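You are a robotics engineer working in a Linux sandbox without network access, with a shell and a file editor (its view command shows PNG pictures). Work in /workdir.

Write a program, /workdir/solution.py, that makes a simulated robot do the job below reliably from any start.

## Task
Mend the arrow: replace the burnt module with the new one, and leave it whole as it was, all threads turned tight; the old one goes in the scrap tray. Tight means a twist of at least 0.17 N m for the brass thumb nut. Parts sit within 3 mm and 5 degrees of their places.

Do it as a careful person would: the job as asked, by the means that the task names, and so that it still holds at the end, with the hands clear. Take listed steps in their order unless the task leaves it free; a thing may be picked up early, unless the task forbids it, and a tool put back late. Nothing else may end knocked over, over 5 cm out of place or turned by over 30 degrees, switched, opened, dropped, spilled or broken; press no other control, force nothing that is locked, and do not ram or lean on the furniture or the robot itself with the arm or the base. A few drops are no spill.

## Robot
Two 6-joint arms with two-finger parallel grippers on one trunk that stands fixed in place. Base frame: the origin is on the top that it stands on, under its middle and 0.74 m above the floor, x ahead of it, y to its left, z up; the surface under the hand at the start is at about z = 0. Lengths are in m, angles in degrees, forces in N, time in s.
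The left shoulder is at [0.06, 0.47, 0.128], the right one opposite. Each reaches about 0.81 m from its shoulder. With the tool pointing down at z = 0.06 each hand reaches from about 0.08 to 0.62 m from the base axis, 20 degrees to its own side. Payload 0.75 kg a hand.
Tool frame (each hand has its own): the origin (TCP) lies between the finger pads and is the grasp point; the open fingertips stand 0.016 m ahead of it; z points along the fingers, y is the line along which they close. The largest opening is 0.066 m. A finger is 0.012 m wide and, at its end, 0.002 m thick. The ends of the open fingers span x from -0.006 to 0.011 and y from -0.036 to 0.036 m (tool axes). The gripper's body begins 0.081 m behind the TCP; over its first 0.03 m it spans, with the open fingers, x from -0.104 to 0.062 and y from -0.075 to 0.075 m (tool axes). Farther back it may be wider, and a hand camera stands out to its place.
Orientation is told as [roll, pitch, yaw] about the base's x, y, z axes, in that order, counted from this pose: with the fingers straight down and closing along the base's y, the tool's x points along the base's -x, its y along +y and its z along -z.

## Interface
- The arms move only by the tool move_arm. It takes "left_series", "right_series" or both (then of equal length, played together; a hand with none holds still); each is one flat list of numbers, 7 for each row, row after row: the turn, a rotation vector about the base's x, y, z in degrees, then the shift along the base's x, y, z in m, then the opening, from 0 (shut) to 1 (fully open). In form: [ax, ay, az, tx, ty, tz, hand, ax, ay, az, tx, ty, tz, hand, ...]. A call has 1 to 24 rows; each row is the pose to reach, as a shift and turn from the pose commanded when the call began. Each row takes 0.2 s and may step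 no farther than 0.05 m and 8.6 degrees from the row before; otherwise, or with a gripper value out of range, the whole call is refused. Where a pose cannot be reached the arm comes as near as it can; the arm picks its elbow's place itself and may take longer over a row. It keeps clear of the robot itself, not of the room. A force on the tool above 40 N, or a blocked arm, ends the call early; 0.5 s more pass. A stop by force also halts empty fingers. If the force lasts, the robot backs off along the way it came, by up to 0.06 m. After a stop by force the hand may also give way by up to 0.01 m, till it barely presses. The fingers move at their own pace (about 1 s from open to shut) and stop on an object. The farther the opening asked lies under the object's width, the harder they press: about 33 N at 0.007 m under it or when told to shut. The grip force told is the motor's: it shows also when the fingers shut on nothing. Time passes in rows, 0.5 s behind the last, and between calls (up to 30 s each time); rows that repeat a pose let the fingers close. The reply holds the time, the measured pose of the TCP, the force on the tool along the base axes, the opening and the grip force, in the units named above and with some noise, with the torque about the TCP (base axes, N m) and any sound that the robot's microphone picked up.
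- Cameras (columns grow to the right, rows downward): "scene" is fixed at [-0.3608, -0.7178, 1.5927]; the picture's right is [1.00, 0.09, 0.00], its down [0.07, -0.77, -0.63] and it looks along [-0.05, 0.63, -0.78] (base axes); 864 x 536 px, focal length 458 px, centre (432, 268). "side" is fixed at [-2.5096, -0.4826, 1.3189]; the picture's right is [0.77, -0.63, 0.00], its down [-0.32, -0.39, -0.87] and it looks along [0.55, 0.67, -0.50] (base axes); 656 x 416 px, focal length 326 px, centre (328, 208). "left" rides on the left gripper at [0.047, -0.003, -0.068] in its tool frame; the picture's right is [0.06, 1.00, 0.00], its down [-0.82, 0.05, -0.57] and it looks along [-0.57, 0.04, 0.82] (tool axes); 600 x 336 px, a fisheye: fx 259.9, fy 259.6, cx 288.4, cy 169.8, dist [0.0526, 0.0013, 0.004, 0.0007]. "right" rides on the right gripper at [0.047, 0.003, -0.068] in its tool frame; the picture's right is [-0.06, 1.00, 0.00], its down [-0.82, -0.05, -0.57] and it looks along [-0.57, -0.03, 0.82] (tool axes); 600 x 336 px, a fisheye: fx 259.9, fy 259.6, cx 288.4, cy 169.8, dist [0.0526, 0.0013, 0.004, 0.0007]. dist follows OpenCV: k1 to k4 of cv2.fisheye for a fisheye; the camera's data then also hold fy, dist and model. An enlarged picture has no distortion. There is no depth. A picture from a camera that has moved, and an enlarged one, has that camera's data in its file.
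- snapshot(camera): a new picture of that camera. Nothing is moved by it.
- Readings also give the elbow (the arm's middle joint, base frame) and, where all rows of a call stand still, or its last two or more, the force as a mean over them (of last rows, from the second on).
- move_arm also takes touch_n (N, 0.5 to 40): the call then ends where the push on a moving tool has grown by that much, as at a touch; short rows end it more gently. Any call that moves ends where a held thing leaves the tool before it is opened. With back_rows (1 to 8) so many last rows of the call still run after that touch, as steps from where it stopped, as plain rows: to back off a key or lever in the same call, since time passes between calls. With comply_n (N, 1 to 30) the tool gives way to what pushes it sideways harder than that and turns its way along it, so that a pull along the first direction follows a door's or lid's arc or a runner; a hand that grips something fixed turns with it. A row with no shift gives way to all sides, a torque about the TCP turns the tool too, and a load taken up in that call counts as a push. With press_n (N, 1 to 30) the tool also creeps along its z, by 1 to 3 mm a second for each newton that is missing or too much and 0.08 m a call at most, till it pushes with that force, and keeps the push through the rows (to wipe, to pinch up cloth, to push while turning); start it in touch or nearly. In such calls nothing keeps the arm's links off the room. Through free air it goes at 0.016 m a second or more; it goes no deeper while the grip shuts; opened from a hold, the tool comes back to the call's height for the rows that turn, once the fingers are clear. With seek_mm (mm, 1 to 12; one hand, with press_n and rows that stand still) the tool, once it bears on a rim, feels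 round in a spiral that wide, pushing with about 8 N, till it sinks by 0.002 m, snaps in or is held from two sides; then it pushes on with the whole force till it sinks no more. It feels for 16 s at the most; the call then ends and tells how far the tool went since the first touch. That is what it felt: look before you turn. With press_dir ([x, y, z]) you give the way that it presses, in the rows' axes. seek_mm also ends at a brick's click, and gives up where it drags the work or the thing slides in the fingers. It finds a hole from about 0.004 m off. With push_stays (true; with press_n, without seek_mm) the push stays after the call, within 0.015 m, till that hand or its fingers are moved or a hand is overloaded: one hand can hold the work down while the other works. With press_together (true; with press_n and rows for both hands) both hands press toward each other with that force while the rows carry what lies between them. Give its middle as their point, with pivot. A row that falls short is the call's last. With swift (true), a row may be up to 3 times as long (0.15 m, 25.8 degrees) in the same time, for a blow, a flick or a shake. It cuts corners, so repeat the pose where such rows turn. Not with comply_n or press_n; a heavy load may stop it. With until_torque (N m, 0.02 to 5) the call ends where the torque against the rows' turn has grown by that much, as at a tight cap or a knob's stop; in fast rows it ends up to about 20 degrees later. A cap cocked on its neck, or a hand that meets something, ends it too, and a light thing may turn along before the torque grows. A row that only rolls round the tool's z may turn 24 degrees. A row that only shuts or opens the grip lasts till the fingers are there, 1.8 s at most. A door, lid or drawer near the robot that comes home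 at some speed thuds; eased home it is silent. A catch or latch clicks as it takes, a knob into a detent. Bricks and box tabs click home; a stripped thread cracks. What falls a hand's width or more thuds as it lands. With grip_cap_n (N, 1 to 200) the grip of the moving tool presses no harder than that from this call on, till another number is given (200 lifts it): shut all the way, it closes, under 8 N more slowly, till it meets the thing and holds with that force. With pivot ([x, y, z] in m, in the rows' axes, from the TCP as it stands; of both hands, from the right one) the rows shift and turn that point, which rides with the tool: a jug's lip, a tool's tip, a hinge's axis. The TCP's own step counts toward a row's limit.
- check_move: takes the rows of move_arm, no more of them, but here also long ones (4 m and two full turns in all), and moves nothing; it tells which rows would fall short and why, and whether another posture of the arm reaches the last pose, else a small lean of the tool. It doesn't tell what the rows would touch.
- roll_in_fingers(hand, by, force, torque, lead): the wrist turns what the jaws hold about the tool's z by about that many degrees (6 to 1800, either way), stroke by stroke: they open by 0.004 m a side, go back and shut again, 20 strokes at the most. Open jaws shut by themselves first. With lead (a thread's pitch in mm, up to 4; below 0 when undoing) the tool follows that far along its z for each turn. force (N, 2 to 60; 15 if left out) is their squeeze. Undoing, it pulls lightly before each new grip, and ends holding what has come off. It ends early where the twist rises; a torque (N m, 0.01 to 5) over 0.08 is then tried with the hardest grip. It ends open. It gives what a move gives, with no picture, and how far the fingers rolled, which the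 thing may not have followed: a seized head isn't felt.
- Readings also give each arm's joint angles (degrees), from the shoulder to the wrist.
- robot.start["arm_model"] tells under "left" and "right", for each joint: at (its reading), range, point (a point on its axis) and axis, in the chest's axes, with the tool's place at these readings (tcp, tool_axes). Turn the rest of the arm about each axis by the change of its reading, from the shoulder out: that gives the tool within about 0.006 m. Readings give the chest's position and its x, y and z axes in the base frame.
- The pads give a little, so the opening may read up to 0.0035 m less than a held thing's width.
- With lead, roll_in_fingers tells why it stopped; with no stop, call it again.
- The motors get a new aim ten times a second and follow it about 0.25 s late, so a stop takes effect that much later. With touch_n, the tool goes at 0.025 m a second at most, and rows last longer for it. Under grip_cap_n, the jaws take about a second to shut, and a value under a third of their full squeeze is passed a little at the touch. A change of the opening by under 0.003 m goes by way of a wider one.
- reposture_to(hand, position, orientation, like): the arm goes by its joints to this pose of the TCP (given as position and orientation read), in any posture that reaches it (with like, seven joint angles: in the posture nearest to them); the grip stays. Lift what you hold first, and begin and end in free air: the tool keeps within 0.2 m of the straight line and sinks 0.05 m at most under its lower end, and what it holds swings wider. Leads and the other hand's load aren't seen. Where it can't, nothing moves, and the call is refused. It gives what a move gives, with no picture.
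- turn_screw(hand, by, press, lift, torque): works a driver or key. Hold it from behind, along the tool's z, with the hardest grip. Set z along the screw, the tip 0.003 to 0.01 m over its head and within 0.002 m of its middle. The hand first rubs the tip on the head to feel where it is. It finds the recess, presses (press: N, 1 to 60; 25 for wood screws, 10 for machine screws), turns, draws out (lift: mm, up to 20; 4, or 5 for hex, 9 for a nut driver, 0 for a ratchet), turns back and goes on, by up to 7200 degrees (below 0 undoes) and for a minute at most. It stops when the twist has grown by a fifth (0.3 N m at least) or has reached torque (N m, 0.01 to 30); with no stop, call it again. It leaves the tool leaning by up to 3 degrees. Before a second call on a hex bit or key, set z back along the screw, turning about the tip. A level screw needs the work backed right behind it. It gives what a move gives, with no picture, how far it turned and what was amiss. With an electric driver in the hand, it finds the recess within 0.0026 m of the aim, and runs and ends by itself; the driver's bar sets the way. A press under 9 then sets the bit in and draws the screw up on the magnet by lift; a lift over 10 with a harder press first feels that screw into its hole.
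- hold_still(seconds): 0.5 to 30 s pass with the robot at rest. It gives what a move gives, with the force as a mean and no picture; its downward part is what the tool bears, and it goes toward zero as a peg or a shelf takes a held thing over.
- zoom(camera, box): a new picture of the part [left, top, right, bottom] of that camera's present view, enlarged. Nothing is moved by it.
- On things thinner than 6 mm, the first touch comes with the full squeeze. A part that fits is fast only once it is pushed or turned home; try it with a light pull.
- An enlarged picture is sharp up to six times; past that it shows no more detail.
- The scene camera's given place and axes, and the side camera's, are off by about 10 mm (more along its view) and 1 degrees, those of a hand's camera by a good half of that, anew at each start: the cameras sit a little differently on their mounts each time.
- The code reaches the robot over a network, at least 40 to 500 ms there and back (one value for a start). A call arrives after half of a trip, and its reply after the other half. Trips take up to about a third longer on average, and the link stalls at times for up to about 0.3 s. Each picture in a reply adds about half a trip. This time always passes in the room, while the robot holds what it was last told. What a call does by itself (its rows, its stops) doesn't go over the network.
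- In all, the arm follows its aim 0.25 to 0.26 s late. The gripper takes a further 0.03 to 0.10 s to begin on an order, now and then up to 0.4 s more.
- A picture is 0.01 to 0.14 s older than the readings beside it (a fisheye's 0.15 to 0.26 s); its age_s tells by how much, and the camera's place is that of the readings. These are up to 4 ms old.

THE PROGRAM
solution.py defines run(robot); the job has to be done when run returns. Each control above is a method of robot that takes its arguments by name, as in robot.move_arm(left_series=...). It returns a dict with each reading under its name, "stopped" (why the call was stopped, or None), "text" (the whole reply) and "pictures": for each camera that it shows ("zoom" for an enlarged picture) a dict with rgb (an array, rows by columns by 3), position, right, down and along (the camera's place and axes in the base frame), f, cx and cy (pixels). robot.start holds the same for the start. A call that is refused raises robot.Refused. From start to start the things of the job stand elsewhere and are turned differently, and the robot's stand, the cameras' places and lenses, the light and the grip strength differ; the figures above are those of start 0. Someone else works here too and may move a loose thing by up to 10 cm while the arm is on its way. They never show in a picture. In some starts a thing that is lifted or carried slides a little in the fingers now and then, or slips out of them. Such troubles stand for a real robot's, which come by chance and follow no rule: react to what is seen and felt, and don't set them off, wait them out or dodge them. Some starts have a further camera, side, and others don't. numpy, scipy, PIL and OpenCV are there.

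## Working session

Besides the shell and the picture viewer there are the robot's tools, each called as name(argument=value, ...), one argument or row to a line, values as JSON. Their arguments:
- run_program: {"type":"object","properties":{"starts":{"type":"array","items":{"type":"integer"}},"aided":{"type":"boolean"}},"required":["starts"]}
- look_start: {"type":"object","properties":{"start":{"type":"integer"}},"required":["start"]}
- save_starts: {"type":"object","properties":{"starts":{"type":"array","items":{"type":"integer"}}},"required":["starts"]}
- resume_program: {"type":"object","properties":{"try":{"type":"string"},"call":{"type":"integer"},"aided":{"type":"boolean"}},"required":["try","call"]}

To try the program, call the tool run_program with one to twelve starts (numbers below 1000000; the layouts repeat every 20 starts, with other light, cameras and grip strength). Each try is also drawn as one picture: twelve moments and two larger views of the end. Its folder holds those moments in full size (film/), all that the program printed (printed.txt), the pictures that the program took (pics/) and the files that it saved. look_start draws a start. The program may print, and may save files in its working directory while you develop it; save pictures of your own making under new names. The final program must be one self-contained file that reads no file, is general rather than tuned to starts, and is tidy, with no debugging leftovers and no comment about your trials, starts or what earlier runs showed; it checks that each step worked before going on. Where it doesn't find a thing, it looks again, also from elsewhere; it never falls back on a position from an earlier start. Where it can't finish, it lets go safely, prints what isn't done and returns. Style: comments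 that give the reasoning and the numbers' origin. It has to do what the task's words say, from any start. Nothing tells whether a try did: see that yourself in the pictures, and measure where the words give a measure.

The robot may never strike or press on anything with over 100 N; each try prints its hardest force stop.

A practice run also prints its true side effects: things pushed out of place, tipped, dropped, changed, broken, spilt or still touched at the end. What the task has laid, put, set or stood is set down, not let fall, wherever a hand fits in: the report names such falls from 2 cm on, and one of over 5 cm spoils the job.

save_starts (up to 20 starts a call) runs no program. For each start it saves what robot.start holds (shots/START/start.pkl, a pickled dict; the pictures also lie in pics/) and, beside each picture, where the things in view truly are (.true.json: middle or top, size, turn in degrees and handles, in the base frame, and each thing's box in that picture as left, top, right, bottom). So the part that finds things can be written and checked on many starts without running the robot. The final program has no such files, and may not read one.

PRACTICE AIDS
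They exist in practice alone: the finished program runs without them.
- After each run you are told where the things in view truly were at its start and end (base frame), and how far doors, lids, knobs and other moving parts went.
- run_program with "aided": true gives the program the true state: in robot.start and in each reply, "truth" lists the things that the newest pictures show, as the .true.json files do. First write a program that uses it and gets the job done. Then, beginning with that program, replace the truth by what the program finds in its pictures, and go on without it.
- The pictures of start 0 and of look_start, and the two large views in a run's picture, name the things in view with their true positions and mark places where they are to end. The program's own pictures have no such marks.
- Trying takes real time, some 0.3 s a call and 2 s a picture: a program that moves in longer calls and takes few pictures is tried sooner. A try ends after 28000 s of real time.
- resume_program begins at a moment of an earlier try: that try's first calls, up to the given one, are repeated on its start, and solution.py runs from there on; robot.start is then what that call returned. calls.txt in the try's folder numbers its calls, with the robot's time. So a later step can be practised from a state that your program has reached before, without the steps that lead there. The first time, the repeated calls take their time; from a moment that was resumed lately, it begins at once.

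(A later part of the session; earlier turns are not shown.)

```bash
cd /workdir/dev; cat c_things.py d_arm.py
```

```text
# ---------------------------------------------------------------- the things

CELL = 2 * MM                               # of the maps of the bench
MAP_X = np.arange(-0.06, 0.62, CELL)        # all of the bench that the hands can work on
MAP_Y = np.arange(-0.50, 0.50, CELL)
MAP = grid(MAP_X, MAP_Y).reshape(len(MAP_X), len(MAP_Y), 2)


def from_above(view, height):
    """The picture's channels on a level plane, as maps over MAP_X and MAP_Y, and where it shows it."""
    pixels = view.pixels(grid(MAP_X, MAP_Y, [height])).reshape(len(MAP_X), len(MAP_Y), 2)
    return [cv2.remap(c, pixels.astype(np.float32), None, cv2.INTER_LINEAR) for c in view.channels], view.shows(pixels)


def ramp(values, low, high):
    return np.clip((values - low) / (high - low), 0, 1).astype(np.float32)


def oblong(width, length, x=0.0, y=0.0):
    return np.array([(-1, -1), (1, -1), (1, 1), (-1, 1)]) * [width / 2, length / 2] + [x, y]


def patch(size):
    """The pattern of a plain patch with other colours round it, as weighted polygons."""
    return [(oblong(*size[:2] + 30 * MM), -0.25), (oblong(*size[:2] + 6 * MM), 0), (oblong(*size[:2]), 1)]


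def matches(layers, yaws, count):
    """The best places and turns for a pattern. layers: pairs of a map and the polygons sought in it."""
    half = int(max(np.linalg.norm(corners, axis=1).max() for _, shapes in layers for corners, _ in shapes) / CELL) + 1
    best = np.full(layers[0][0].shape, -np.inf, np.float32)
    turn = np.zeros_like(best)
    for yaw in yaws:
        score = 0
        for values, shapes in layers:
            tile = np.zeros((2 * half + 1,) * 2, np.float32)
            for corners, weight in shapes:
                cells = apply(spin(z=yaw), np.pad(corners, ((0, 0), (0, 1))))[:, 1::-1] / CELL + half
                cv2.fillPoly(tile, [np.round(cells * 16).astype(np.int32)], float(weight), shift=4)
            score = score + cv2.filter2D(values, -1, tile / np.maximum(tile, 0).sum(), borderType=cv2.BORDER_CONSTANT)
        turn[score > best] = yaw
        best = np.maximum(best, score)
    found = []
    while len(found) < count and best.max() / len(layers) > 0.15:
        i, j = np.unravel_index(best.argmax(), best.shape)
        found.append(flat(MAP_X[i], MAP_Y[j], turn[i, j]))
        cv2.circle(best, (int(j), int(i)), half * 2 // 3, -np.inf, -1)
    return found


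def turned_over(size):
    return shift(z=size[2]) @ spin(y=np.pi)


class Thing:
    """A part of the job. Its frame has its origin in the middle of its underside. `pose` is where it
    was last seen, and `seat` its place on the board while it sits there. All sizes were measured
    by fitting these models to pictures from several sides."""

    rests = [np.eye(4)]                 # the ways in which it can lie
    yaws = np.arange(0, 180, 10) * DEG  # the turns in which its pattern is sought
    least = 28                          # so many points of its outline have to be seen
    round, squeeze = False, 200         # if it may be gripped from any side; the grip's limit in N

    def __init__(self, seat=None):
        self.seat, self.pose = seat, None

    @property
    def middle(self):
        return apply(self.pose, [0, 0, self.size[2] / 2])

    @property
    def upright(self):
        return self.pose[2, 2] > 0.75

    def boxes(self):
        return [(self.pose, self.size)]

    def grasps(self, leans):
        """Tool poses in its frame, each with the width that it grips and a cost (a length)."""
        up = abs(self.pose[2, :3]).argmax()
        across = [i for i in range(3) if i != up]
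        # The fingertips end 9 mm under its top, and well under the middle of what is round. They sink by
        # up to 3 mm as they grip, and even then have to stay over the socket's frame, which is 5 mm high.
        depth = 5 * MM if self.round else min(self.size[up] - 9 * MM, 12 * MM)
        base = flat(*self.middle[:2], np.arctan2(*self.pose[1::-1, across[0]]), self.middle[2] - self.size[up] / 2)
        for lean, turn in product(leans, range(0, 360, 45 if self.round and up == 2 else 90)):
            width = self.size[across[turn % 180 == 0]]
            hand = spin(z=turn * DEG) @ spin(y=lean * DEG) @ DOWN
            pad, *corners = apply(hand, np.array([(0, 0, 9), (-3, 0, 16), (9, 0, 16)]) * MM)
            if width < 56 * MM:
                hand = base @ shift(-pad[0], -pad[1], depth - min(corner[2] for corner in corners)) @ hand
                yield inverse(self.pose) @ hand, width, abs(lean) * 0.25 * MM + 0.2 * (width - min(self.size[across]))

    def guesses(self, view, where, rest):
        """Its poses, lying that way, where its colours and shape show in the picture, within the map `where`."""
        size = abs(rest[:3, :3] @ self.size)
        maps, seen = from_above(view, 0.7 * max(size[2], 0.024))
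        layers = [(tint * (seen & where), shapes) for tint, shapes in self.pattern(maps, size)]
        return [place @ shift(z=size[2] / 2) @ rest @ shift(z=-self.size[2] / 2) for place in matches(layers, self.yaws, 2)]

    def shows_top(self, view, pose, cosine):
        """If, at that pose, its top would face the camera at least so squarely."""
        eye = apply(inverse(pose), view.pose[:3, 3]) - [0, 0, self.size[2]]
        return eye[2] > cosine * norm(eye)

    def faced(self, view):
        """Set the pose the right way round where the outline leaves that open. Tells if it could."""
        return True


class Board(Thing):
    """Its x runs from the arrow to the hood; the parts sit on it with the same axes."""

    name, size, yaws = 'sign', np.array([240, 132, 12]) * MM, np.arange(0, 360, 8) * DEG
    least = 55
    SOCKET, HOOD, NUT = shift(75 * MM, 15 * MM, 12 * MM), shift(75 * MM, 0, 12 * MM), shift(75 * MM, -25 * MM, 40 * MM)
    # The arrow's strokes: 8.4 mm wide and 16 mm high, with a half-round top.
    STROKES = np.array([[(-68, 18.1), (12, 18.1)], [(-68, -18.1), (12, -18.1)],
                        [(-112.6, 0), (-64.1, 47)], [(-112.6, 0), (-64.1, -47)]]) * MM

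    def __init__(self, hood):
        super().__init__()
        self.hood = hood

    def boxes(self):
        """The plate, the socket's frame, the stud and the strokes."""
        boxes = [(np.eye(4), self.size), (self.SOCKET, np.array([31, 53, 5]) * MM),
                 (shift(*self.NUT[:2, 3]), np.array([6, 6, 47]) * MM)]
        boxes += [(flat(*(a + b) / 2, np.arctan2(*(b - a)[::-1])), np.array([norm(b - a) + 6 * MM, 9 * MM, 28 * MM]))
                  for a, b in self.STROKES]
        return [(self.pose @ pose, size) for pose, size in boxes]

    def model(self, eye):
        up, bars = np.array([0, 0, 1.0]), []
        for a, b in np.pad(self.STROKES, ((0, 0), (0, 0), (0, 1))):
            along = (b - a) / norm(b - a)
            section = [(np.cross(up, along) * 4.2 * np.cos(t) + up * z) * MM
                       for t in np.linspace(0, np.pi, 9) for z in (12, 24.1 + 4.2 * np.sin(t))]
            bars.append(bar_outline(eye, a + along * 12 * MM, b - along * 5 * MM, section, (YELLOW, -1, 0.15), 3 * MM))
        for out in np.array([(1, 0, 0), (-1, 0, 0), (0, 1, 0), (0, -1, 0)]):
            inner, half = abs(out) @ [12.4, 23.4, 0], np.cross(up, out) * (abs(out) @ [21, 10, 0]) * MM
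            section = [(out * (inner + x) + up * z) * MM for x, z in ((0, 0), (3.1, 0), (3.1, 5), (2, 5), (0, 3.5))]
            bars.append(bar_outline(eye, self.SOCKET[:3, 3] - half, self.SOCKET[:3, 3] + half, section, (LIGHT, -1, 0.15), 3 * MM))
        bars = np.vstack(bars)
        plate = np.vstack([rounded(*self.size[:2], 12 * MM, z) for z in (0, self.size[2])])
        rows = [outline(eye, plate, (LIGHT, 1, 0.13), 200), bars[bars[:, 2] > 14 * MM]]      # the feet lie in shadow
        if self.hood.seat is not None and norm(eye - self.NUT[:3, 3]) < 0.15:
            # From near by, the plate may show two parallel sides and no more; the hood fixes the rest.
            rows.append(self.hood.model(eye - self.HOOD[:3, 3]) + np.pad(self.HOOD[:3, 3], (0, 9)))
        return np.vstack(rows)

    def pattern(self, maps, size):
        strokes = [(np.array([a + side, b + side, b - side, a - side]), 1) for a, b in self.STROKES
                   for side in [(b - a)[::-1] * [-1, 1] / norm(b - a) * 6 * MM]]
        plate = oblong(*size[:2])
        return [(cv2.GaussianBlur(ramp(maps[YELLOW], 0.12, 0.3), (0, 0), 1.5), [(plate, -0.15)] + strokes),
                (ramp(maps[LIGHT], 0.9, 0.6) - 0.5, [(plate * 1.25, -1), (plate, 1)])]


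class Tray(Thing):
    name, size, least, FLOOR = 'scrap tray', np.array([110, 90, 24]) * MM, 55, 4 * MM

    def boxes(self):
        """Its floor and its four walls."""
        boxes = [(self.pose, np.r_[self.size[:2], self.FLOOR])]
        for i, way in product((0, 1), (1, -1)):
            wall = np.where(np.arange(3) == i, 8 * MM, self.size)
            boxes.append((self.pose @ shift(*(self.size - wall) / 2 * way), wall))
        return boxes

    def model(self, eye):
        corners = [rounded(*self.size[:2] - narrower * MM, 10 * MM, z * MM) for narrower, z in ((5, 0), (0, 21.5), (0, 24))]
        return outline(eye, np.vstack(corners), (RED, -1, 0.1), 120)

    def pattern(self, maps, size):
        return [(ramp(maps[RED], 0.1, 0.2), patch(size))]


class Hood(Thing):
    name, size, yaws = 'hood', np.array([48, 92, 28]) * MM, np.arange(0, 360, 10) * DEG
    least, squeeze = 60, 20         # it is hollow, so it is gripped lightly

    def model(self, eye):
        """Its top: the rim, the hole for the stud and the six slits. The top is bluer than the bench
        and lighter than the board, so the rim is sought in both channels."""
        top = self.size[2]
        rows = [outline(eye, rounded(*self.size[:2], 0.1 * MM, top, 2), look, 50) for look in ((LIGHT, 0, 0.08), (BLUE, -1, 0.04))]
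        rows.append(ring([0, -25 * MM, top], 4.2 * MM, (LIGHT, 1, 0.15), 16))
        for y in (3.35 + 6 * np.arange(6)) * MM:
            for way in (1, -1):
                rows.append(edge([-12 * MM, y + way * MM, top], [12 * MM, y + way * MM, top], (0, way, 0), (LIGHT, 1, 0.15), 8 * MM))
        return np.vstack(rows)

    def pattern(self, maps, size):
        slits = cv2.morphologyEx(maps[LIGHT], cv2.MORPH_BLACKHAT, np.ones((3, 3)))
        return [(ramp(maps[BLUE], 0.02, 0.08) * ramp(maps[LIGHT], 0.45, 0.65), patch(size)),
                (ramp(slits, 0.05, 0.15), [(oblong(*size[:2] - 8 * MM), -0.5), (oblong(28 * MM, 32 * MM, 0, 18 * MM), 1)])]


class Nut(Thing):
    name, size, rests = 'thumb nut', np.array([24.6, 24.6, 14]) * MM, [np.eye(4), spin(y=np.pi / 2)]
    round, PITCH, THREAD = True, 1 * MM, 6.2 * MM       # it comes off the stud after rising that far

    def model(self, eye):
        """Its outline and the rim of its near face. The far end mirrors what it lies on, so it counts less."""
        corners = [circle(r * MM, 32) + [0, 0, z * MM] for r, z in ((11.4, 0), (12.2, 0.8), (12.2, 13.2), (11.4, 14))]
        near = self.size[2] * (eye[2] > self.size[2] / 2)
        rows = outline(eye, np.vstack(corners), (YELLOW, -1, 0.1), 60)
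        rows = rows[(abs(rows[:, 2] - near) < 10 * MM) | (np.arange(len(rows)) % 3 == 0)]
        return np.vstack([rows, ring([0, 0, near], 11.55 * MM, (LIGHT, 0, 0.04), 36)])

    def pattern(self, maps, size):
        return [(ramp(maps[YELLOW], 0.1, 0.2) * ramp(maps[RED], 0.0, 0.05), patch(size))]

    def faced(self, view):
        """It is a cap nut: only its underside has a hole, which is a third as light as the brass
        round it. Where no face shows, or glare hides the hole, the pose stays as it is."""
        over, spots = turned_over(self.size), grid(*[np.linspace(-2, 2, 9) * MM] * 2, [self.size[2]])
        for pose in (self.pose, self.pose @ over):
            inner, outer = (view.pixels(apply(pose, spots[:, None] + circle(radius * MM, 12))) for radius in (1.8, 5))
            if self.shows_top(view, pose, 0.6) and view.shows(outer).all():
                hole, brass = view.sample(LIGHT, inner), view.sample(LIGHT, outer)
                if np.percentile(hole / np.maximum(brass, 0.05), 80, axis=1).min() < 0.5:
                    self.pose = pose @ over
                elif np.percentile(brass, 10) < 0.8:
                    self.pose = pose
        return True


class Module(Thing):
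    size, rests = np.array([24, 46, 19]) * MM, [np.eye(4), spin(y=np.pi / 2), spin(x=np.pi / 2)]

    @property
    def corners(self):
        width, length, height = self.size
        return np.vstack([rounded(width - 2 * inset, length - 2 * inset, 1.4 * MM - inset, z, 3)
                          for inset, rise in np.array([(1.4, 0), (0.4, 0.4), (0, 1.4)]) * MM for z in (rise, height - rise)])


class BurntModule(Module):
    name, in_tray = 'burnt module', False

    def model(self, eye):
        """Its outline: the bench and the board are lighter than it, and the tray is redder."""
        return outline(eye, self.corners, (RED if self.in_tray else LIGHT, 1, 0.06))

    def pattern(self, maps, size):
        return [(ramp(maps[LIGHT], 0.45, 0.3) * ramp(maps[BLUE], 0.04, 0.01) * ramp(maps[RED], 0.15, 0.08), patch(size))]


class NewModule(Module):
    name = 'new module'
    # "12 V" over "2 A", as strokes on its top (mm). The print reads upright from the module's -y end.
    PRINT = [[(-9.2, 7.7), (-7.3, 8.7), (-7.3, 2.9), (-9.3, 2.9), (-5.3, 2.9)], [(3.3, 8.8), (6.2, 2.7), (9, 8.8)],
             [(-4, 7.5), (-2.2, 8.6), (-0.5, 7.2), (-4, 2.9), (0, 2.9)], [(1, -7.5), (3.6, -1.3), (6.2, -7.5)],
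             [(-6.6, -2.6), (-4.8, -1.5), (-3.1, -2.9), (-6.6, -7.2), (-2.6, -7.2)], [(2, -5.4), (5.2, -5.4)]]

    def model(self, eye):
        """Its outline. A side seen at a grazing angle is dull, so there the rim of the near face stands in."""
        corners, middle = self.corners, [0, 0, self.size[2] / 2]
        axis = (abs(eye - middle) - self.size / 2).argmax()
        near = corners[(eye - middle)[axis] * (corners - middle)[:, axis] > 0]
        rim, whole = (outline(eye, points, (BLUE, -1, 0.06)) for points in (near, corners))
        a, b = ((rows[:, :3] - eye) / np.linalg.norm(rows[:, :3] - eye, axis=1, keepdims=True) for rows in (rim, whole))
        close = a @ b.T > np.cos(0.03)
        return np.vstack([rim[close.any(1)], whole[~close.any(0)]])

    def pattern(self, maps, size):
        return [(ramp(maps[BLUE], 0.15, 0.3), patch(size))]

    def faced(self, view):
        """The print on its top tells which way round it is."""
        scale, reach = 3 / MM, np.array([11.5, 11.5]) * MM
        ink = np.zeros((np.round(2 * reach * scale) + 1).astype(int), np.float32)
        for stroke in self.PRINT:
            cv2.polylines(ink, [np.round((np.array(stroke)[:, ::-1] * MM + reach) * scale).astype(np.int32)], False, 1.0, 3)
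        ink = cv2.GaussianBlur(ink, (0, 0), 1.2)[3:-3, 3:-3]
        points = grid(*[np.linspace(-r, r, n + 6) for r, n in zip(reach, ink.shape)], [self.size[2]])
        over = turned_over(self.size)
        for pose in (self.pose, self.pose @ over):
< truncated lines 284-287 >
...).reshape(np.add(ink.shape, 6))
            pale = cv2.morphologyEx(blue, cv2.MORPH_BLACKHAT, np.ones((13, 13)))
            scores = [cv2.matchTemplate(pale, np.ascontiguousarray(ink[::way, ::way]), cv2.TM_CCOEFF_NORMED).max() for way in (1, -1)]
            if max(scores) > 0.45 and abs(scores[0] - scores[1]) > 0.12:
                self.pose = pose @ spin(z=np.pi * np.argmax(scores))
                return True
            if np.percentile(blue, 5) > 0.15 and np.percentile(pale, 95) < 0.04:        # plain blue, and no glare
                self.pose = pose @ over
                return True
        return abs(self.pose[2, 2]) < 0.5       # on its side, it is tipped over and looked at again anyway


# ---------------------------------------------------------------- the arms

JOINTS = [0, 1, 3, 4, 5, 6]     # the third of the seven listed joints is a dummy
# Measured in slow sweeps: a joint only starts to move once its command leads by this much ...
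DEAD_BAND = np.array([0.25, 0.6, 0.25, 0.06, 0.03, 0.2]) * DEG
# ... and beyond that its motor pushes with so many N m for each radian of lead.
STIFFNESS = np.array([100, 190, 240, 100, 100, 11.0])
# The links as arm_model gives them; the upper arm is cranked at the elbow.
UPPER_ARM, FOREARM, HAND, CRANK = 0.3058, 0.3, 0.1997, 11.2 * DEG
FULL_OPENING = 66 * MM
SPREAD = 20 * MM                # open fingers stand this much wider than what they take
TIPS = shift(z=16 * MM)         # the fingertips in the tool's frame
ROLL = np.eye(6)[5]             # the joint that rolls the tool


class Arm:
    """One arm, moved in true poses. The joints' zero errors (`offset`) and the camera's place on
    the hand (`mount`) are measured at the start. `lead` is how far each joint's command is ahead
    of the joint; moves take up the friction's dead band by it, so that small steps come out true.
    `load` is the thing in its fingers, and `held` that thing's pose in the tool's frame."""

    def __init__(self, robot, side, sounds):
        self.robot, self.side, self.sounds = robot, side, sounds
        model = robot.start['arm_model'][side]
        chest = frame(orthonormal(robot.start['chest axes']), robot.start['chest position'])
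        self.at = np.array(model['at'])[JOINTS] * DEG
        self.range = np.array(model['range'])[JOINTS] * DEG
        self.points = apply(chest, np.array(model['point'])[JOINTS])
        self.axes = np.array([chest[:3, :3] @ model['axis'][j] / norm(model['axis'][j]) for j in JOINTS])
        self.home = chest @ frame(orthonormal(model['tool_axes']), model['tcp'])
        self.shoulder = self.points[1]
        self.offset, self.lead, self.grip = np.zeros(6), np.zeros(6), 1.0
        self.other = self.load = self.held = self.width = self.white = None
        self.calibrated = self.pressing = self.adrift = False
        self.q = self.at
        self.read(robot.start)
        self.command = self.joints_for(frame(DOWN[:3, :3], self.pose[:3, 3]), self.q)
        self.mount = inverse(self.pose) @ View(robot.start['pictures'][side]).pose

    def kinematics(self, q):
        """The tool's pose at these joint angles, and its Jacobian."""
        pose, axes, points = np.eye(4), [], []
        for axis, point, turn in zip(self.axes, self.points,
                                     Rotation.from_rotvec(self.axes * (q - self.at)[:, None]).as_matrix()):
            axes.append(pose[:3, :3] @ axis)
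            points.append(apply(pose, point))
            pose = pose @ frame(turn, point - turn @ point)
        pose = pose @ self.home
        return pose, np.hstack([np.cross(axes, pose[:3, 3] - np.array(points)), axes]).T

    def joints_for(self, pose, q):
        for _ in range(40):
            now, jacobian = self.kinematics(q)
            miss = gap(pose, now)
            if abs(miss).max() < 1e-6:
                return q
            step = np.linalg.solve(jacobian.T @ jacobian + 1e-6 * np.eye(6), jacobian.T @ miss)
            q = q + step / max(1.0, abs(step).max() / 0.35)
        return None

    def posture(self, pose):
        """The joint readings that put the tool at a true pose, elbow up, or None if there are none.
        A nearly straight elbow (under 20 degrees) moves the tool too coarsely to count."""
        x, y, z = apply(pose, [0, 0, -HAND]) - self.shoulder
        bend = (x * x + y * y + z * z - UPPER_ARM ** 2 - FOREARM ** 2) / (2 * UPPER_ARM * FOREARM)
        if abs(bend) >= 1:
            return None
        pan, bend = np.arctan2(y, x), np.arccos(bend)
        lift = np.arctan2(np.hypot(x, y), z) - np.arctan2(FOREARM * np.sin(bend), UPPER_ARM + FOREARM * np.cos(bend))
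        hand = (inverse(spin(z=pan) @ spin(y=lift + bend)) @ pose)[:3, :3]
        twist = wrap(2 * np.arctan2(hand[1, 2], hand[0, 2])) / 2
        hand = spin(z=-twist)[:3, :3] @ hand
        pitch, roll, way = np.arctan2(hand[0, 2], hand[2, 2]), np.arctan2(hand[1, 0], hand[1, 1]), self.axes[0, 2]
        q = self.joints_for(pose, np.array([way * pan, lift - CRANK, bend + CRANK, way * twist, pitch, way * roll]))
        if q is None:
            return None
        q = wrap(q - self.offset)
        fits = (q > self.range[:, 0] + 4 * DEG).all() and (q < self.range[:, 1] - 4 * DEG).all()
        return q if fits and q[2] > 20 * DEG else None

    def pose_at(self, q):
        return self.kinematics(q + self.offset)[0]

    @property
    def pose(self):
        return self.pose_at(self.q)

    def read(self, reply):
        angles = np.array(reply[self.side + '_joint angles'])[JOINTS] * DEG
        finer = self.joints_for(read_pose(reply, self.side), angles)     # the pose has more digits
        self.q = finer if finer is not None and abs(finer - angles).max() < 0.5 * DEG else angles
        self.opening = reply[self.side + '_opening']
        self.force, self.torque = (np.array(reply[self.side + name]) for name in ('_wrist_force', '_wrist_torque'))
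        if self.load:
            self.load.pose = self.pose @ self.held

    def call(self, control, **arguments):
        try:
            reply = getattr(self.robot, control)(**arguments)
        except self.robot.Refused as refusal:
            raise Trouble(f'{control} was refused: {refusal}') from refusal
        if reply.get('heard'):
            self.sounds.append(str(reply['heard']))
        if self.side + '_opening' in reply:
            self.read(reply)
            self.other.read(reply)
        return reply

    def look(self, box=None):
        if box is None:
            view = View(self.call('snapshot', camera=self.side)['pictures'][self.side], self.white)
        else:
            view = View(self.call('zoom', camera=self.side, box=box)['pictures']['zoom'], self.white)
        view.arm, view.q, view.pose = self, self.q, self.pose @ self.mount
        view.doubt = amounts(2, 2, 1.5, 0.4, 0.4, 0.4) if self.calibrated else amounts(12, 12, 12, 3.5, 3.5, 3.5)
        mask_fingers(view, self.mount, self.opening)
        return view

    def send(self, targets, **options):
        """Play joint targets as rows; tells if the twist asked for ended them. Rows count from the
        commanded pose, so that is kept track of; it lies off the readings by the joints' lead and
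        by a sag that changes slowly."""
        sag = self.command - self.q - self.lead
        ends, targets = [self.q + self.lead] + list(targets), []
        for a, b in zip(ends, ends[1:]):        # a row may go 0.05 m and 8.6 degrees, a pure roll 24
            d = gap(self.kinematics(b + sag)[0], self.kinematics(a + sag)[0])
            turn = max(norm(d[3:]), abs(b - a).max()) / (7.5 * DEG if abs(b - a)[:5].max() > 1e-9 else 21 * DEG)
            count = int(max(norm(d[:3]) / 0.045, turn)) + 1
            targets += [a + (b - a) * k / count for k in range(1, count + 1)]
        for first in range(0, len(targets), 24):
            origin, rows = self.kinematics(self.command)[0], []
            for q in targets[first:first + 24]:
                d = gap(self.kinematics(q + sag)[0], origin)
                rows += [float(v) for v in (*(d[3:] / DEG), *d[:3], self.grip)]
            series = {self.side + '_series': rows}
            if self.other.pressing:             # a hand without rows would stop pressing
                series[self.other.side + '_series'] = [0, 0, 0, 0, 0, 0, self.other.grip] * (len(rows) // 7)
            stopped = self.call('move_arm', **series, **options)['stopped'] or ''
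            if stopped:
                q, self.adrift, self.other.adrift = self.q, True, True
            self.command, self.lead = q + sag, q - self.q
            if self.load and (self.opening < self.width - 5 * MM or 'held thing' in stopped):
                thing, self.load = self.load, None
                raise Trouble(f'the {thing.name} slipped out of the fingers')
            if 'torque' in stopped:
                return True
            if stopped:
                raise Trouble(stopped)
        return False

    def anchor(self):
        """A stop leaves the command unknown by a degree or two, and a roll would then wobble.
        Sending the arm to the pose that it reads makes it known again."""
        if self.adrift:
            q, pose = self.q, self.kinematics(self.q)[0]
            turn = Rotation.from_matrix(pose[:3, :3] @ DOWN[:3, :3].T).as_euler('xyz', degrees=True)
            with suppress(Trouble):
                self.call('reposture_to', hand=self.side, position=pose[:3, 3].tolist(), orientation=turn.tolist(),
                          like=np.insert(q / DEG, 2, 0).tolist())
                self.command, self.lead, self.adrift = q, np.zeros(6), False

    def ease(self):
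        """Take the command back to within the dead band, so that the arm pushes on nothing."""
        self.pressing = False
        if (abs(self.lead) > 1.01 * DEAD_BAND).any():
            self.send([self.q + self.lead * 0.5] + [self.q + np.clip(self.lead, -DEAD_BAND, DEAD_BAND)] * 2)
            self.lead = np.clip(self.lead, -DEAD_BAND, DEAD_BAND)

    def led(self, path):
        """Targets for a path of joint readings: each joint's command leads by its dead band in
        the direction in which it is going."""
        lead, targets = np.clip(self.lead, -DEAD_BAND, DEAD_BAND), []
        for last, q in zip([self.q] + path, path):
            lead = np.clip(lead + 20 * (q - last), -DEAD_BAND, DEAD_BAND)
            targets.append(q + lead)
        return targets

    def follow(self, path, wait=2):
        """Go through joint readings in free air."""
        start, targets = self.q, self.led(path)
        self.send(targets + targets[-1:] * wait)
        if apart(self.pose, self.pose_at(path[-1])) > 30 * MM:
            self.adrift = True
            raise Trouble(f'the {self.side} hand fell short of its goal')
        # A joint that has been dragged along lags by its dead band; the rest is the arm's sag.
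        lead = targets[-1] - path[-1]
        dragged = (abs(self.q - start) > 0.12 * DEG) & (abs(lead) > 0.99 * DEAD_BAND) & ((self.q - start) * lead > 0)
        self.lead = np.where(dragged, lead, np.clip(self.lead, -DEAD_BAND, DEAD_BAND))

    def line(self, start, goal, step):
        """Joint readings that take the tool's origin along a straight line. The wrist's joints turn
        evenly on the way, so they stay within their ranges and off the stretched wrist."""
        end = self.posture(goal)
        if end is None:
            raise Trouble(f'the {self.side} hand does not reach {goal[:3, 3].round(3).tolist()}')
        a, b = self.pose_at(start)[:3, 3], goal[:3, 3]
        count = int(max(norm(b - a) / step, abs(end - start).max() / (7 * DEG))) + 1
        path = []
        for k in range(1, count + 1):
            q = start + (end - start) * k / count
            for _ in range(4):
                pose, jacobian = self.kinematics(q + self.offset)
                q[:3] += np.linalg.solve(jacobian[:3, :3], a + (b - a) * k / count - pose[:3, 3])
            path.append(q)
        return path

    def move(self, goal, step=6 * MM):
        self.follow(self.line(self.q, goal, step))

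    def rise(self, height, step=6 * MM):
        self.move(shift(z=height) @ self.pose, step)

    def settle(self, goal, within=0.7 * MM, height=1.5 * MM, point=TIPS):
        """Correct small misses until the readings put a point of the tool at its goal. The big joints
        stick and slip by 1 to 2 mm, so the last of a sideways miss is taken out by leaning the wrist."""
        for _ in range(10):
            miss = gap(goal @ point, self.pose @ point)
            upright = norm(miss[3:5]) < 1.2 * DEG
            if upright and norm(miss[:2]) < within and abs(miss[2]) < height and abs(miss[5]) < 0.7 * DEG:
                return
            if not upright or norm(miss[:2]) > 3.5 * MM:
                self.move(goal, 3 * MM)
                continue
            pose, jacobian = self.kinematics(self.q + self.offset)
            jacobian[:3] += np.cross(jacobian[3:].T, pose[:3, :3] @ point[:3, 3]).T
            change = np.linalg.solve(jacobian, np.eye(6)[2] * miss[2] * 0.8 * (abs(miss[2]) > height))
            left = miss - jacobian @ change
            change[3:] += np.linalg.solve(jacobian[[0, 1, 5], 3:], left[[0, 1, 5]] * 0.85)
            self.follow([self.q + change], wait=1)

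    def set_down(self, depth):
        """Lower the tool until it bears on something that is expected `depth` below it. The arm is
        soft, about 1 N for each mm, so a command a few mm too deep makes a gentle contact."""
        start, reached = self.pose, self.q
        for beyond in (4, 7, 10, 13, 16):
            goal = shift(z=-depth - beyond * MM) @ start
            path = self.line(reached, goal, 2 * MM)
            targets = self.led(path)
            self.send(targets + targets[-1:] * 2)
            reached = path[-1]
            if self.pose[2, 3] - goal[2, 3] > 3 * MM:
                break

    def press(self, force):
        """Push downward with about that many newtons (upward, if below zero) from where the tool is."""
        torques = self.kinematics(self.q + self.offset)[1][2] * -force
        push = torques / STIFFNESS + DEAD_BAND * np.clip(torques / 0.3, -1, 1)
        self.send(list(np.linspace(self.q + self.lead, self.q + push, 4)[1:]) + [self.q + push])

    def roll(self, angle, step=20 * DEG, **options):
        """Turn the last joint alone by that angle, whatever the others are pushing with."""
        start, count = self.q + self.lead, int(abs(angle) / step) + 1
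        return self.send([start + ROLL * angle * min(k / count, 1) for k in range(1, count + 2)], **options)

    def set_grip(self, opening, force=200):
        """Open or shut the fingers where they are; that takes about a second."""
        self.grip = min(1.0, opening / FULL_OPENING)
        if opening:
            self.load = None
        self.send([self.q + self.lead] * 6, grip_cap_n=force)

    def let_go(self):
        self.ease()
        self.set_grip(self.width + SPREAD)
```

```bash
cd /workdir/dev; cat e_job.py
```

```text
# ---------------------------------------------------------------- room to move

# The gripper as boxes, measured in the side camera's pictures: from and to along the tool's x,
# a finger's thickness or half the body's width, from and to behind the fingertips.
FINGER_BOXES = [(-3, 9, 6, 0, 12), (-10, 12, 12, 12, 25), (-17, 17, 18, 25, 45), (-26, 26, 25, 45, 85)]
BODY_BOXES = [(-20, 20, 75, 85, 112), (-32, 28, 35, 85, 140), (-40, 40, 40, 140, 230),      # rail, motor, wrist
              (25, 64, 12, 78, 102), (-116, -30, 24, 103, 145)]                             # two cameras
MAST = np.array([(0.05, 0.052), (0.06, 0.042), (0.10, 0.042), (0.11, 0.024)])       # its radius by height
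SWEEP = grid([0.27], np.arange(0.36, -0.3, -0.13), [0.0])      # a picture from 0.2 m covers a strip 0.14 m wide
CRUISE = 0.06       # the tool's height on its way: fingers and load pass over all loose things, yet stay low


def gripper_boxes(pose, opening):
    boxes = [(x0, x1, way * (opening / MM + thick) / 2, thick, near, far) for x0, x1, thick, near, far in FINGER_BOXES for way in (1, -1)]
    boxes += [(x0, x1, 0, 2 * half, near, far) for x0, x1, half, near, far in BODY_BOXES]
    return [(pose @ TIPS @ shift((x0 + x1) / 2, y, -far), np.array([x1 - x0, width, far - near]))
            for x0, x1, y, width, near, far in np.array(boxes) * MM]


def box_points(pose, size):
    """Points all over a box's surface, at most 12 mm apart."""
    points = grid(*[np.linspace(-1, 1, int(length / (12 * MM)) + 2) for length in size])
    return apply(pose, (points[abs(points).max(1) > 0.999] + [0, 0, 1]) * size / 2)


@lru_cache
def gripper_points(opening_mm):
    return np.vstack([box_points(*box) for box in gripper_boxes(np.eye(4), opening_mm * MM)])


def distance(points, boxes):
    """How far each point is from the nearest of the boxes; below zero inside one."""
    least = np.full(len(points), np.inf)
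    for pose, size in boxes:
        beyond = abs(apply(inverse(pose @ shift(z=size[2] / 2)), points)) - size / 2
        least = np.minimum(least, np.linalg.norm(np.maximum(beyond, 0), axis=1) + np.minimum(beyond.max(1), 0))
    return least


class Bench:
    """What is known of the bench, and the ways of looking at it and of moving over it."""

    def __init__(self, robot):
        self.robot, self.sounds = robot, []
        self.left, self.right = self.arms = Arm(robot, 'left', self.sounds), Arm(robot, 'right', self.sounds)
        self.left.other, self.right.other = self.right, self.left
        self.nut, self.hood, self.burnt = Nut(Board.NUT), Hood(Board.HOOD), BurntModule(Board.SOCKET)
        self.board, self.tray, self.new = Board(self.hood), Tray(), NewModule()
        self.parts = [self.nut, self.hood, self.burnt, self.new]
        self.bare = np.zeros(MAP.shape[:2], bool)       # where the bare bench has been seen
        # The leaflet leans back by 1 in 2 behind all the job's things; along MAP_Y, its foot is at least this far out.
        self.back = np.full(len(MAP_Y), 0.36)

    def boxes(self, but=None, hand=None):
        """All that is known to stand on the bench, but for one thing, and with a hand if one is named."""
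        things = [thing for thing in [self.board, self.tray] + self.parts if thing.pose is not None and thing is not but]
        return [box for thing in things for box in thing.boxes()] + (gripper_boxes(hand.pose, hand.opening) if hand else [])

    def room(self, pose, opening, boxes, load=None, gain=1):
        """The least distance of a hand at that pose, and of its load (a box in the tool's frame), from bench,
        mast, leaflet and boxes. At the fingertips, which have to come near, a distance counts `gain` times."""
        points = gripper_points(round(opening / MM))
        if load:
            points = np.vstack([points, box_points(*load)])
        world = apply(pose, points)
        x, y, z = world.T
        mast, leaflet = np.hypot(x, y) - np.interp(z, *MAST.T), 0.9 * (np.interp(y, MAP_Y, self.back) + z / 2 - x)
        free = np.min([z, mast, leaflet, distance(world, boxes)], axis=0)
        return (free * (1 + (gain - 1) * ramp(points[:, 2], -0.03, 0.008))).min()

    def comfort(self, arm, pose, opening, boxes):
        """How well an arm can take a pose, as a length: its room, up to 22 mm, cut down near the end of
        its reach, near the stretched wrist and near the ends of the wrist's turns. Below zero it cannot."""
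        q = arm.posture(pose)
        if q is None:
            return -1.0
        spare = min(q[2] - 22 * DEG, 2 * (abs(q[4]) - 8 * DEG), 110 * DEG - abs(q[3]), 2 * (170 * DEG - abs(q[5])))
        return min(22 * MM, spare / DEG * MM, self.room(pose, opening, boxes, gain=6))

    # ------------------------------------------------------------ moving

    def routes(self, arm, goal):
        """Ways to a goal as lists of stops, the low and direct ones first."""
        def raised(pose, height):
            return shift(z=max(0.0, height - pose[2, 3])) @ pose

        start = arm.pose
        for height in (CRUISE, 0.075, 0.09, 0.12, 0.16):
            yield [raised(start, height), raised(goal, height), goal]
        spots = grid([0.2, 0.26, 0.32], np.arange(-0.32, 0.33, 0.08), [0.09, 0.16])
        detour = np.linalg.norm(spots - start[:3, 3], axis=1) + np.linalg.norm(spots - goal[:3, 3], axis=1)
        for spot in spots[np.argsort(detour)]:      # the hand turns at a spot on the way
            yield [raised(start, spot[2] - 0.02), frame(start[:3, :3], spot), frame(goal[:3, :3], spot),
                   raised(goal, spot[2] - 0.02), goal]
            yield [raised(start, spot[2] - 0.02), frame(goal[:3, :3], spot), raised(goal, spot[2] - 0.02), goal]

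    def travel(self, arm, goal, opening=None):
        """Take a hand to a pose by a way that keeps it clear of everything."""
        boxes, load = self.boxes(arm.load, arm.other), arm.load and (arm.held, arm.load.size)
        widest = max(arm.opening, opening or 0)
        ends = [(pose, self.room(pose, widest, boxes, load) - 3 * MM) for pose in (arm.pose, goal)]
        wanted = (12 if arm.calibrated else 30) * MM      # free moves stray by up to 8 mm
        best, best_path = -8 * MM, None
        for stops in self.routes(arm, goal):
            path, spare = [arm.q], 0.0
            try:
                for last, stop in zip([arm.pose] + stops, stops):
                    if apart(last, stop) > 1e-6:        # a pause at each stop, or the lag would cut the corner
                        leg = arm.line(path[-1], stop, 0.012 if load or apart(last, stop) < 0.06 else 0.03)
                        path += leg + leg[-1:] * 2
            except Trouble:
                continue
            for pose in (arm.pose_at(q) for a, b in zip(path, path[1:]) if a is not b for q in ((a + b) / 2, b)):
                needed = min(wanted, *(room + 0.3 * apart(pose, end) for end, room in ends))
                spare = min(spare, self.room(pose, widest, boxes, load) - needed)
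                if spare <= best:
                    break
            if spare > best:
                best, best_path = spare, path
            if best == 0:
                break
        if best_path is None:
            raise Trouble(f'the {arm.side} hand has no clear way to {goal[:3, 3].round(3).tolist()}')
        if opening is not None:
            arm.grip = min(1.0, opening / FULL_OPENING)
        arm.follow(best_path[1:] or best_path, wait=1)

    def withdraw(self, arm):
        """Take a hand out of the way, to a place ahead of its shoulder."""
        rest = shift(0.26, 0.95 * arm.shoulder[1], 0.22) @ DOWN
        if apart(arm.pose, rest) > 0.04:
            self.travel(arm, rest, FULL_OPENING)

    def viewpoint(self, arm, point, height, yaws=None, leans=(0, 20, 35, 45)):
        """Put a hand's camera over a point, leaning no more than its reach demands. Tells if it could."""
        heading = np.arctan2(*(arm.shoulder - point)[1::-1])
        if yaws is None:
            yaws = yaw_of(arm.pose @ DOWN) + np.array([0, 30, -30, 60, -60, 90, -90, 135, -135, 180]) * DEG
        self.withdraw(arm.other)
        for lean, yaw in product(leans, yaws):
            pose = leaning(point, heading, lean * DEG, yaw) @ shift(z=-height)
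            if self.comfort(arm, pose, FULL_OPENING, self.boxes(arm.load, arm.other)) > 15 * MM:
                self.travel(arm, pose, None if arm.load else FULL_OPENING)
                return True
        return False

    def look_from_above(self, point, height, arms, yaws=None):
        """A picture of a point from whichever of the arms is nearer, or None if none gets there."""
        for arm in sorted(arms, key=lambda arm: norm(point - arm.shoulder) - 0.12 * (arm is self.left)):
            if self.viewpoint(arm, point, height, yaws):
                view = arm.look()
                if arm.calibrated and not arm.load:
                    maps, seen = from_above(view, 0.0)
                    pale = (maps[LIGHT] > 0.45) & (maps[BLUE] < 0.15) & (maps[YELLOW] < 0.12) & (maps[RED] < 0.1)
                    seen &= np.linalg.norm(MAP - view.pose[:2, 3], axis=2) < view.pose[2, 3]
                    self.bare = np.where(seen, pale, self.bare)
                return view
        return None

    def recover(self):
        """After a mishap: stop pushing, let go of what is still fast on the sign, and rise clear."""
        for arm in self.arms:
            arm.ease()
            if arm.grip == 0 and (arm.load is None or arm.load.seat is not None):
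                arm.set_grip(arm.opening + SPREAD)
            if arm.pose[2, 3] < 0.075:
                arm.rise(30 * MM, 4 * MM)
            arm.anchor()
        for part in self.parts:
            if part.seat is None and part.pose is not None and all(arm.load is not part for arm in self.arms):
                part.pose = self.laid_flat(part, part.pose)

    def persist(self, action, tries):
        """Call an action, with the number of the attempt, until it gets through without trouble."""
        for attempt in range(tries):
            try:
                if attempt:
                    self.recover()
                return action(attempt)
            except Trouble as trouble:
                if attempt == tries - 1:
                    raise
                print(f'Trying again: {trouble}.')

    # ------------------------------------------------------------ seeing

    def record(self, thing, pose):
        thing.pose = pose
        if thing is self.board:
            for part in self.parts:
                if part.seat is not None:
                    part.pose = pose @ part.seat
        # What was laid out has room behind it. A part that has rolled may touch the leaflet, which stands up to 7 degrees askew.
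        far = box_points(pose, thing.size)[:, 0].max()
        laid_out = thing in (self.board, self.tray) or thing is self.new and self.nut.seat is not None
        self.back = np.maximum(self.back, far + 10 * MM if laid_out else far - 0.13 * abs(MAP_Y - pose[1, 3]))

    def laid_flat(self, thing, pose):
        """The nearest pose in which a thing lies flat on what is under it."""
        middle, floor = apply(pose, [0, 0, thing.size[2] / 2]), 0.0
        for under, height in ((self.board, Board.size[2]), (self.tray, Tray.FLOOR), (self.hood, Hood.size[2])):
            if thing in self.parts and under is not thing and under.pose is not None:
                if (abs(apply(inverse(under.pose), middle)[:2]) < under.size[:2] / 2).all():
                    floor = max(floor, under.pose[2, 3] + height)
        up = abs(pose[2, :3]).argmax()
        axis = np.cross(pose[:3, up] * np.sign(pose[2, up]), [0, 0, 1])
        level = spin(*axis * np.arcsin(norm(axis)) / (norm(axis) + 1e-9)) @ frame(pose[:3, :3])
        return shift(*middle[:2], floor + thing.size[up] / 2) @ level @ shift(z=-thing.size[2] / 2)

    def in_tray(self, pose):
        x, y, z = apply(inverse(self.tray.pose) @ pose, [0, 0, Module.size[2] / 2])
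        return abs(x) < Tray.size[0] / 2 - 10 * MM and abs(y) < Tray.size[1] / 2 - 10 * MM and z < 30 * MM

    def fit(self, view, thing, guess, pivot, freedom):
        if thing is self.burnt:
            thing.in_tray = self.in_tray(guess)
        hiders = [(part.pose, part.size) for part in self.parts if part is not thing and part.pose is not None]
        hiders = [box for box in hiders if distance(guess[None, :3, 3], [box])[0] > -3 * MM]    # not what encloses it
        hiders += gripper_boxes(view.arm.other.pose, view.arm.other.opening)
        fit = locate([(view, thing.model)], guess, pivot, freedom, hiders)
        # A thing that is where it was expected needs less proof than one that is found anew.
        fit.likely, fit.sure = fit.share > 0.6 and fit.count > 20, fit.share > 0.7 and fit.count > thing.least
        return fit

    def measure(self, view, thing, guess, astray):
        """Fit a thing within some mm of a guess: lying flat or, failing that, propped up on something."""
        pivot, turn = shift(*apply(guess, [0, 0, thing.size[2] / 2])), astray * MM / max(thing.size) * 2 / DEG
        fit = self.fit(view, thing, self.laid_flat(thing, guess), pivot, amounts(astray, astray, 0.5, 0.2, 0.2, turn))
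        if thing in self.parts and 0.3 < fit.share < 0.8:
            askew = self.fit(view, thing, guess, pivot, amounts(astray, astray, 5, 14, 14, turn))
            if askew.share > max(0.8, fit.share + 0.15) and askew.count > fit.count:
                return askew
        return fit

    def see(self, view, thing):
        """Measure a thing anew where it was; one on its seat goes by the board. Tells if it is there."""
        thing = thing if thing.seat is None else self.board
        fit = self.measure(view, thing, thing.pose, 3)
        if fit.share < 0.75:
            wider = self.measure(view, thing, thing.pose, 10)
            fit = wider if wider.sure and wider.share > fit.share + 0.1 else fit
        if fit.likely:
            self.record(thing, fit.pose)
        return fit.likely

    def see_load(self, view):
        """Measure how a hand holds its load, which can slide and swivel between the pads."""
        arm, doubt, view.doubt = view.arm, view.doubt, np.zeros(6)
        pads = arm.pose @ shift(z=8 * MM)
        fit = self.fit(view, arm.load, arm.load.pose, pads, amounts(1.5, 0.7, 1.5, 0.7, 2, 0.7))
        if fit.share < 0.85:
            slid = self.fit(view, arm.load, arm.load.pose, pads, amounts(6, 1, 6, 2, 12, 2))
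            fit = slid if slid.share > fit.share + 0.05 and slid.count >= fit.count else fit
        view.doubt = doubt
        if fit.likely:
            arm.load.pose, arm.held = fit.pose, inverse(arm.pose) @ fit.pose
        return fit.likely

    def candidates(self, view, thing):
        """Fits of a thing wherever the picture has its colours, the best first."""
        where = (MAP[..., 0] < self.back + 0.13) & (np.linalg.norm(MAP - view.pose[:2, 3], axis=2) < 1.3 * view.pose[2, 3])
        fits = []
        for rest in thing.rests:
            if not any(fit.sure and fit.share > 0.85 for fit in fits):
                fits += [self.measure(view, thing, guess, 5) for guess in thing.guesses(view, where, rest)]
        return sorted((fit for fit in fits if fit.share > 0.4), key=lambda fit: -fit.share ** 2 * fit.count)

    def find(self, thing, arms=None):
        """Look for a thing where it was last seen, then round about there, then all over the bench.
        What looks like it from afar is looked at from near by. Returns the picture that shows it."""
        places, tried = [(point, 0.2, way * 90) for way in (1, -1) for point in SWEEP], []
        near = 0.16 if thing is self.board else 0.11
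        if thing.pose is not None:
            at = thing.middle * [1, 1, 0]
            around = [(at + step, 0.15, None) for step in circle(0.08, 4)]
            places = [(at, near, None), (at, 0.2, 90), (at, 0.2, -90)] + around + places
        while places:
            point, height, yaw = places.pop(0)
            yaws = None if yaw is None else (yaw + np.array([0, 30, -30, 180, 90, -90])) * DEG
            view = self.look_from_above(point, height, arms or self.arms, yaws)
            if view is None:
                continue
            if thing.pose is not None and height == near and self.see(view, thing) and thing.faced(view):
                return view
            if thing.seat is not None:
                self.find(self.board, arms)
                places = [(thing.middle * [1, 1, 0], near, yaw) for yaw in (None, 0, 180)] * (not tried)
                tried.append(point)
                continue
            leads = []
            for fit in self.candidates(view, thing):
                middle = apply(fit.pose, [0, 0, thing.size[2] / 2]) * [1, 1, 0]
                if fit.sure and (thing is self.board or height == near and norm(middle - point) < 0.05):
                    self.record(thing, fit.pose)
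                    if thing.faced(view):
                        return view
                # Each likely spot gets two close looks, from different sides because of glare.
                earlier = sum(norm(middle - spot) < 0.03 for spot in tried)
                if earlier < 3 and all(norm(middle - lead[0]) > 0.03 for lead in leads):
                    tried.append(middle)
                    leads.append((middle, near, yaw_of(view.arm.pose @ DOWN) / DEG + 120 if earlier or height == near else None))
            places = leads + places
        raise Trouble(f'the {thing.name} is nowhere to be seen')

    # ------------------------------------------------------------ calibration

    def calibrate(self, sightings):
        """Fit the joints' zero errors, and the board's place, to sightings of the board lying level."""
        board = self.laid_flat(self.board, self.board.pose)

        def misses(x):
            level, offsets, rows = board @ flat(*x[12:]), dict(zip(self.arms, (x[:6], x[6:12]))), []
            for view, seen, sigma in sightings:
                camera = view.arm.kinematics(view.q + offsets[view.arm])[0] @ view.arm.mount
                rows.append(gap(inverse(level) @ camera @ seen, np.eye(4)) / sigma)
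            # The wrist's joints are read some degrees wrong, the big joints less.
            return np.r_[np.concatenate(rows), x[:12] / np.tile([3, 3.6, 3.6, 9, 9, 9], 2) / DEG, x[12:] / [0.1, 0.1, 1]]

        x = least_squares(misses, np.r_[self.left.offset, self.right.offset, 0, 0, 0], loss='soft_l1', x_scale=0.01).x
        self.left.offset, self.right.offset = x[:6], x[6:12]
        self.record(self.board, board @ flat(*x[12:]))

    def mount_camera(self, arm):
        """Measure where a camera sits on its hand, from the fingers in its pictures."""
        pictures, told = [(View(self.robot.start['pictures'][arm.side]), self.robot.start[arm.side + '_opening'])], arm.mount
        for point in sorted(SWEEP, key=lambda point: abs(point[1] - 0.4 * arm.shoulder[1]))[:3]:
            if self.viewpoint(arm, point, 0.2):
                pictures = [(arm.look(), arm.opening), (arm.look([135, 30, 465, 336]), arm.opening)] + pictures[-1:]
                arm.mount, fit = find_mount(pictures, told)
                if fit.share > 0.6:
                    return
        raise Trouble(f'the {arm.side} camera does not show its fingers clearly')

    def calibrate_arm(self, arm, sightings):
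        """Sight the board from several postures: (place along it, height, lean, turn against it)."""
        self.mount_camera(arm)
        whites = []
        for x, height, lean, turn in ((0.02, 0.16, 10, 90), (0.075, 0.11, 0, -90), (-0.02, 0.11, 25, 45), (0.06, 0.1, 30, 135),
                                      (0.05, 0.13, 15, 0), (0.0, 0.15, 20, -45), (0.06, 0.12, 10, 90), (0.03, 0.14, 25, -135)):
            if self.board.pose is None:
                self.find(self.board, [arm])
            yaws = yaw_of(self.board.pose) + (turn + np.array([0, 180, 30, -30])) * DEG
            if not self.viewpoint(arm, apply(self.board.pose, [x, 0, 0]), height, yaws, (lean, 35, 45)):
                continue
            view = arm.look()
            view.doubt = amounts(4, 4, 4, 1, 1, 1) if whites else view.doubt
            fit = self.measure(view, self.board, self.board.pose, 2)
            if not fit.sure:
                fit = next(iter(self.candidates(view, self.board)), fit)
                if fit.sure and norm(gap(fit.pose, self.board.pose)[:2]) > (0.015 if whites else 0.045):
                    raise Moved('the sign was moved')
            if fit.sure:
                sigma = np.hypot(np.sqrt(np.diag(fit.covariance)), amounts(0.5, 0.5, 0.5, 0.15, 0.15, 0.15))
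                sightings.append((view, inverse(view.pose) @ fit.pose, sigma))
                whites.append(view.white)
                self.calibrate(sightings)
            if len(whites) == 4:
                arm.white, arm.calibrated = np.median(whites, axis=0), True
                return
        raise Trouble(f'the {arm.side} camera does not show the sign clearly')

    def survey(self):
        def measure_arms(_):
            sightings, self.board.pose = [], None
            self.withdraw(self.right)
            for arm in self.arms:
                self.calibrate_arm(arm, sightings)

        def find_things(_):
            views = [self.look_from_above(point, 0.2, self.arms, np.array([90, -90, 60, -60]) * DEG) for point in SWEEP[::-1]]
            for thing in (self.tray, self.new):
                fits = [fit for view in views if view for fit in self.candidates(view, thing)[:1]]
                if fits:
                    thing.pose = max(fits, key=lambda fit: fit.share * fit.count).pose
                self.find(thing)

        self.persist(measure_arms, 4)
        self.persist(find_things, 3)
```

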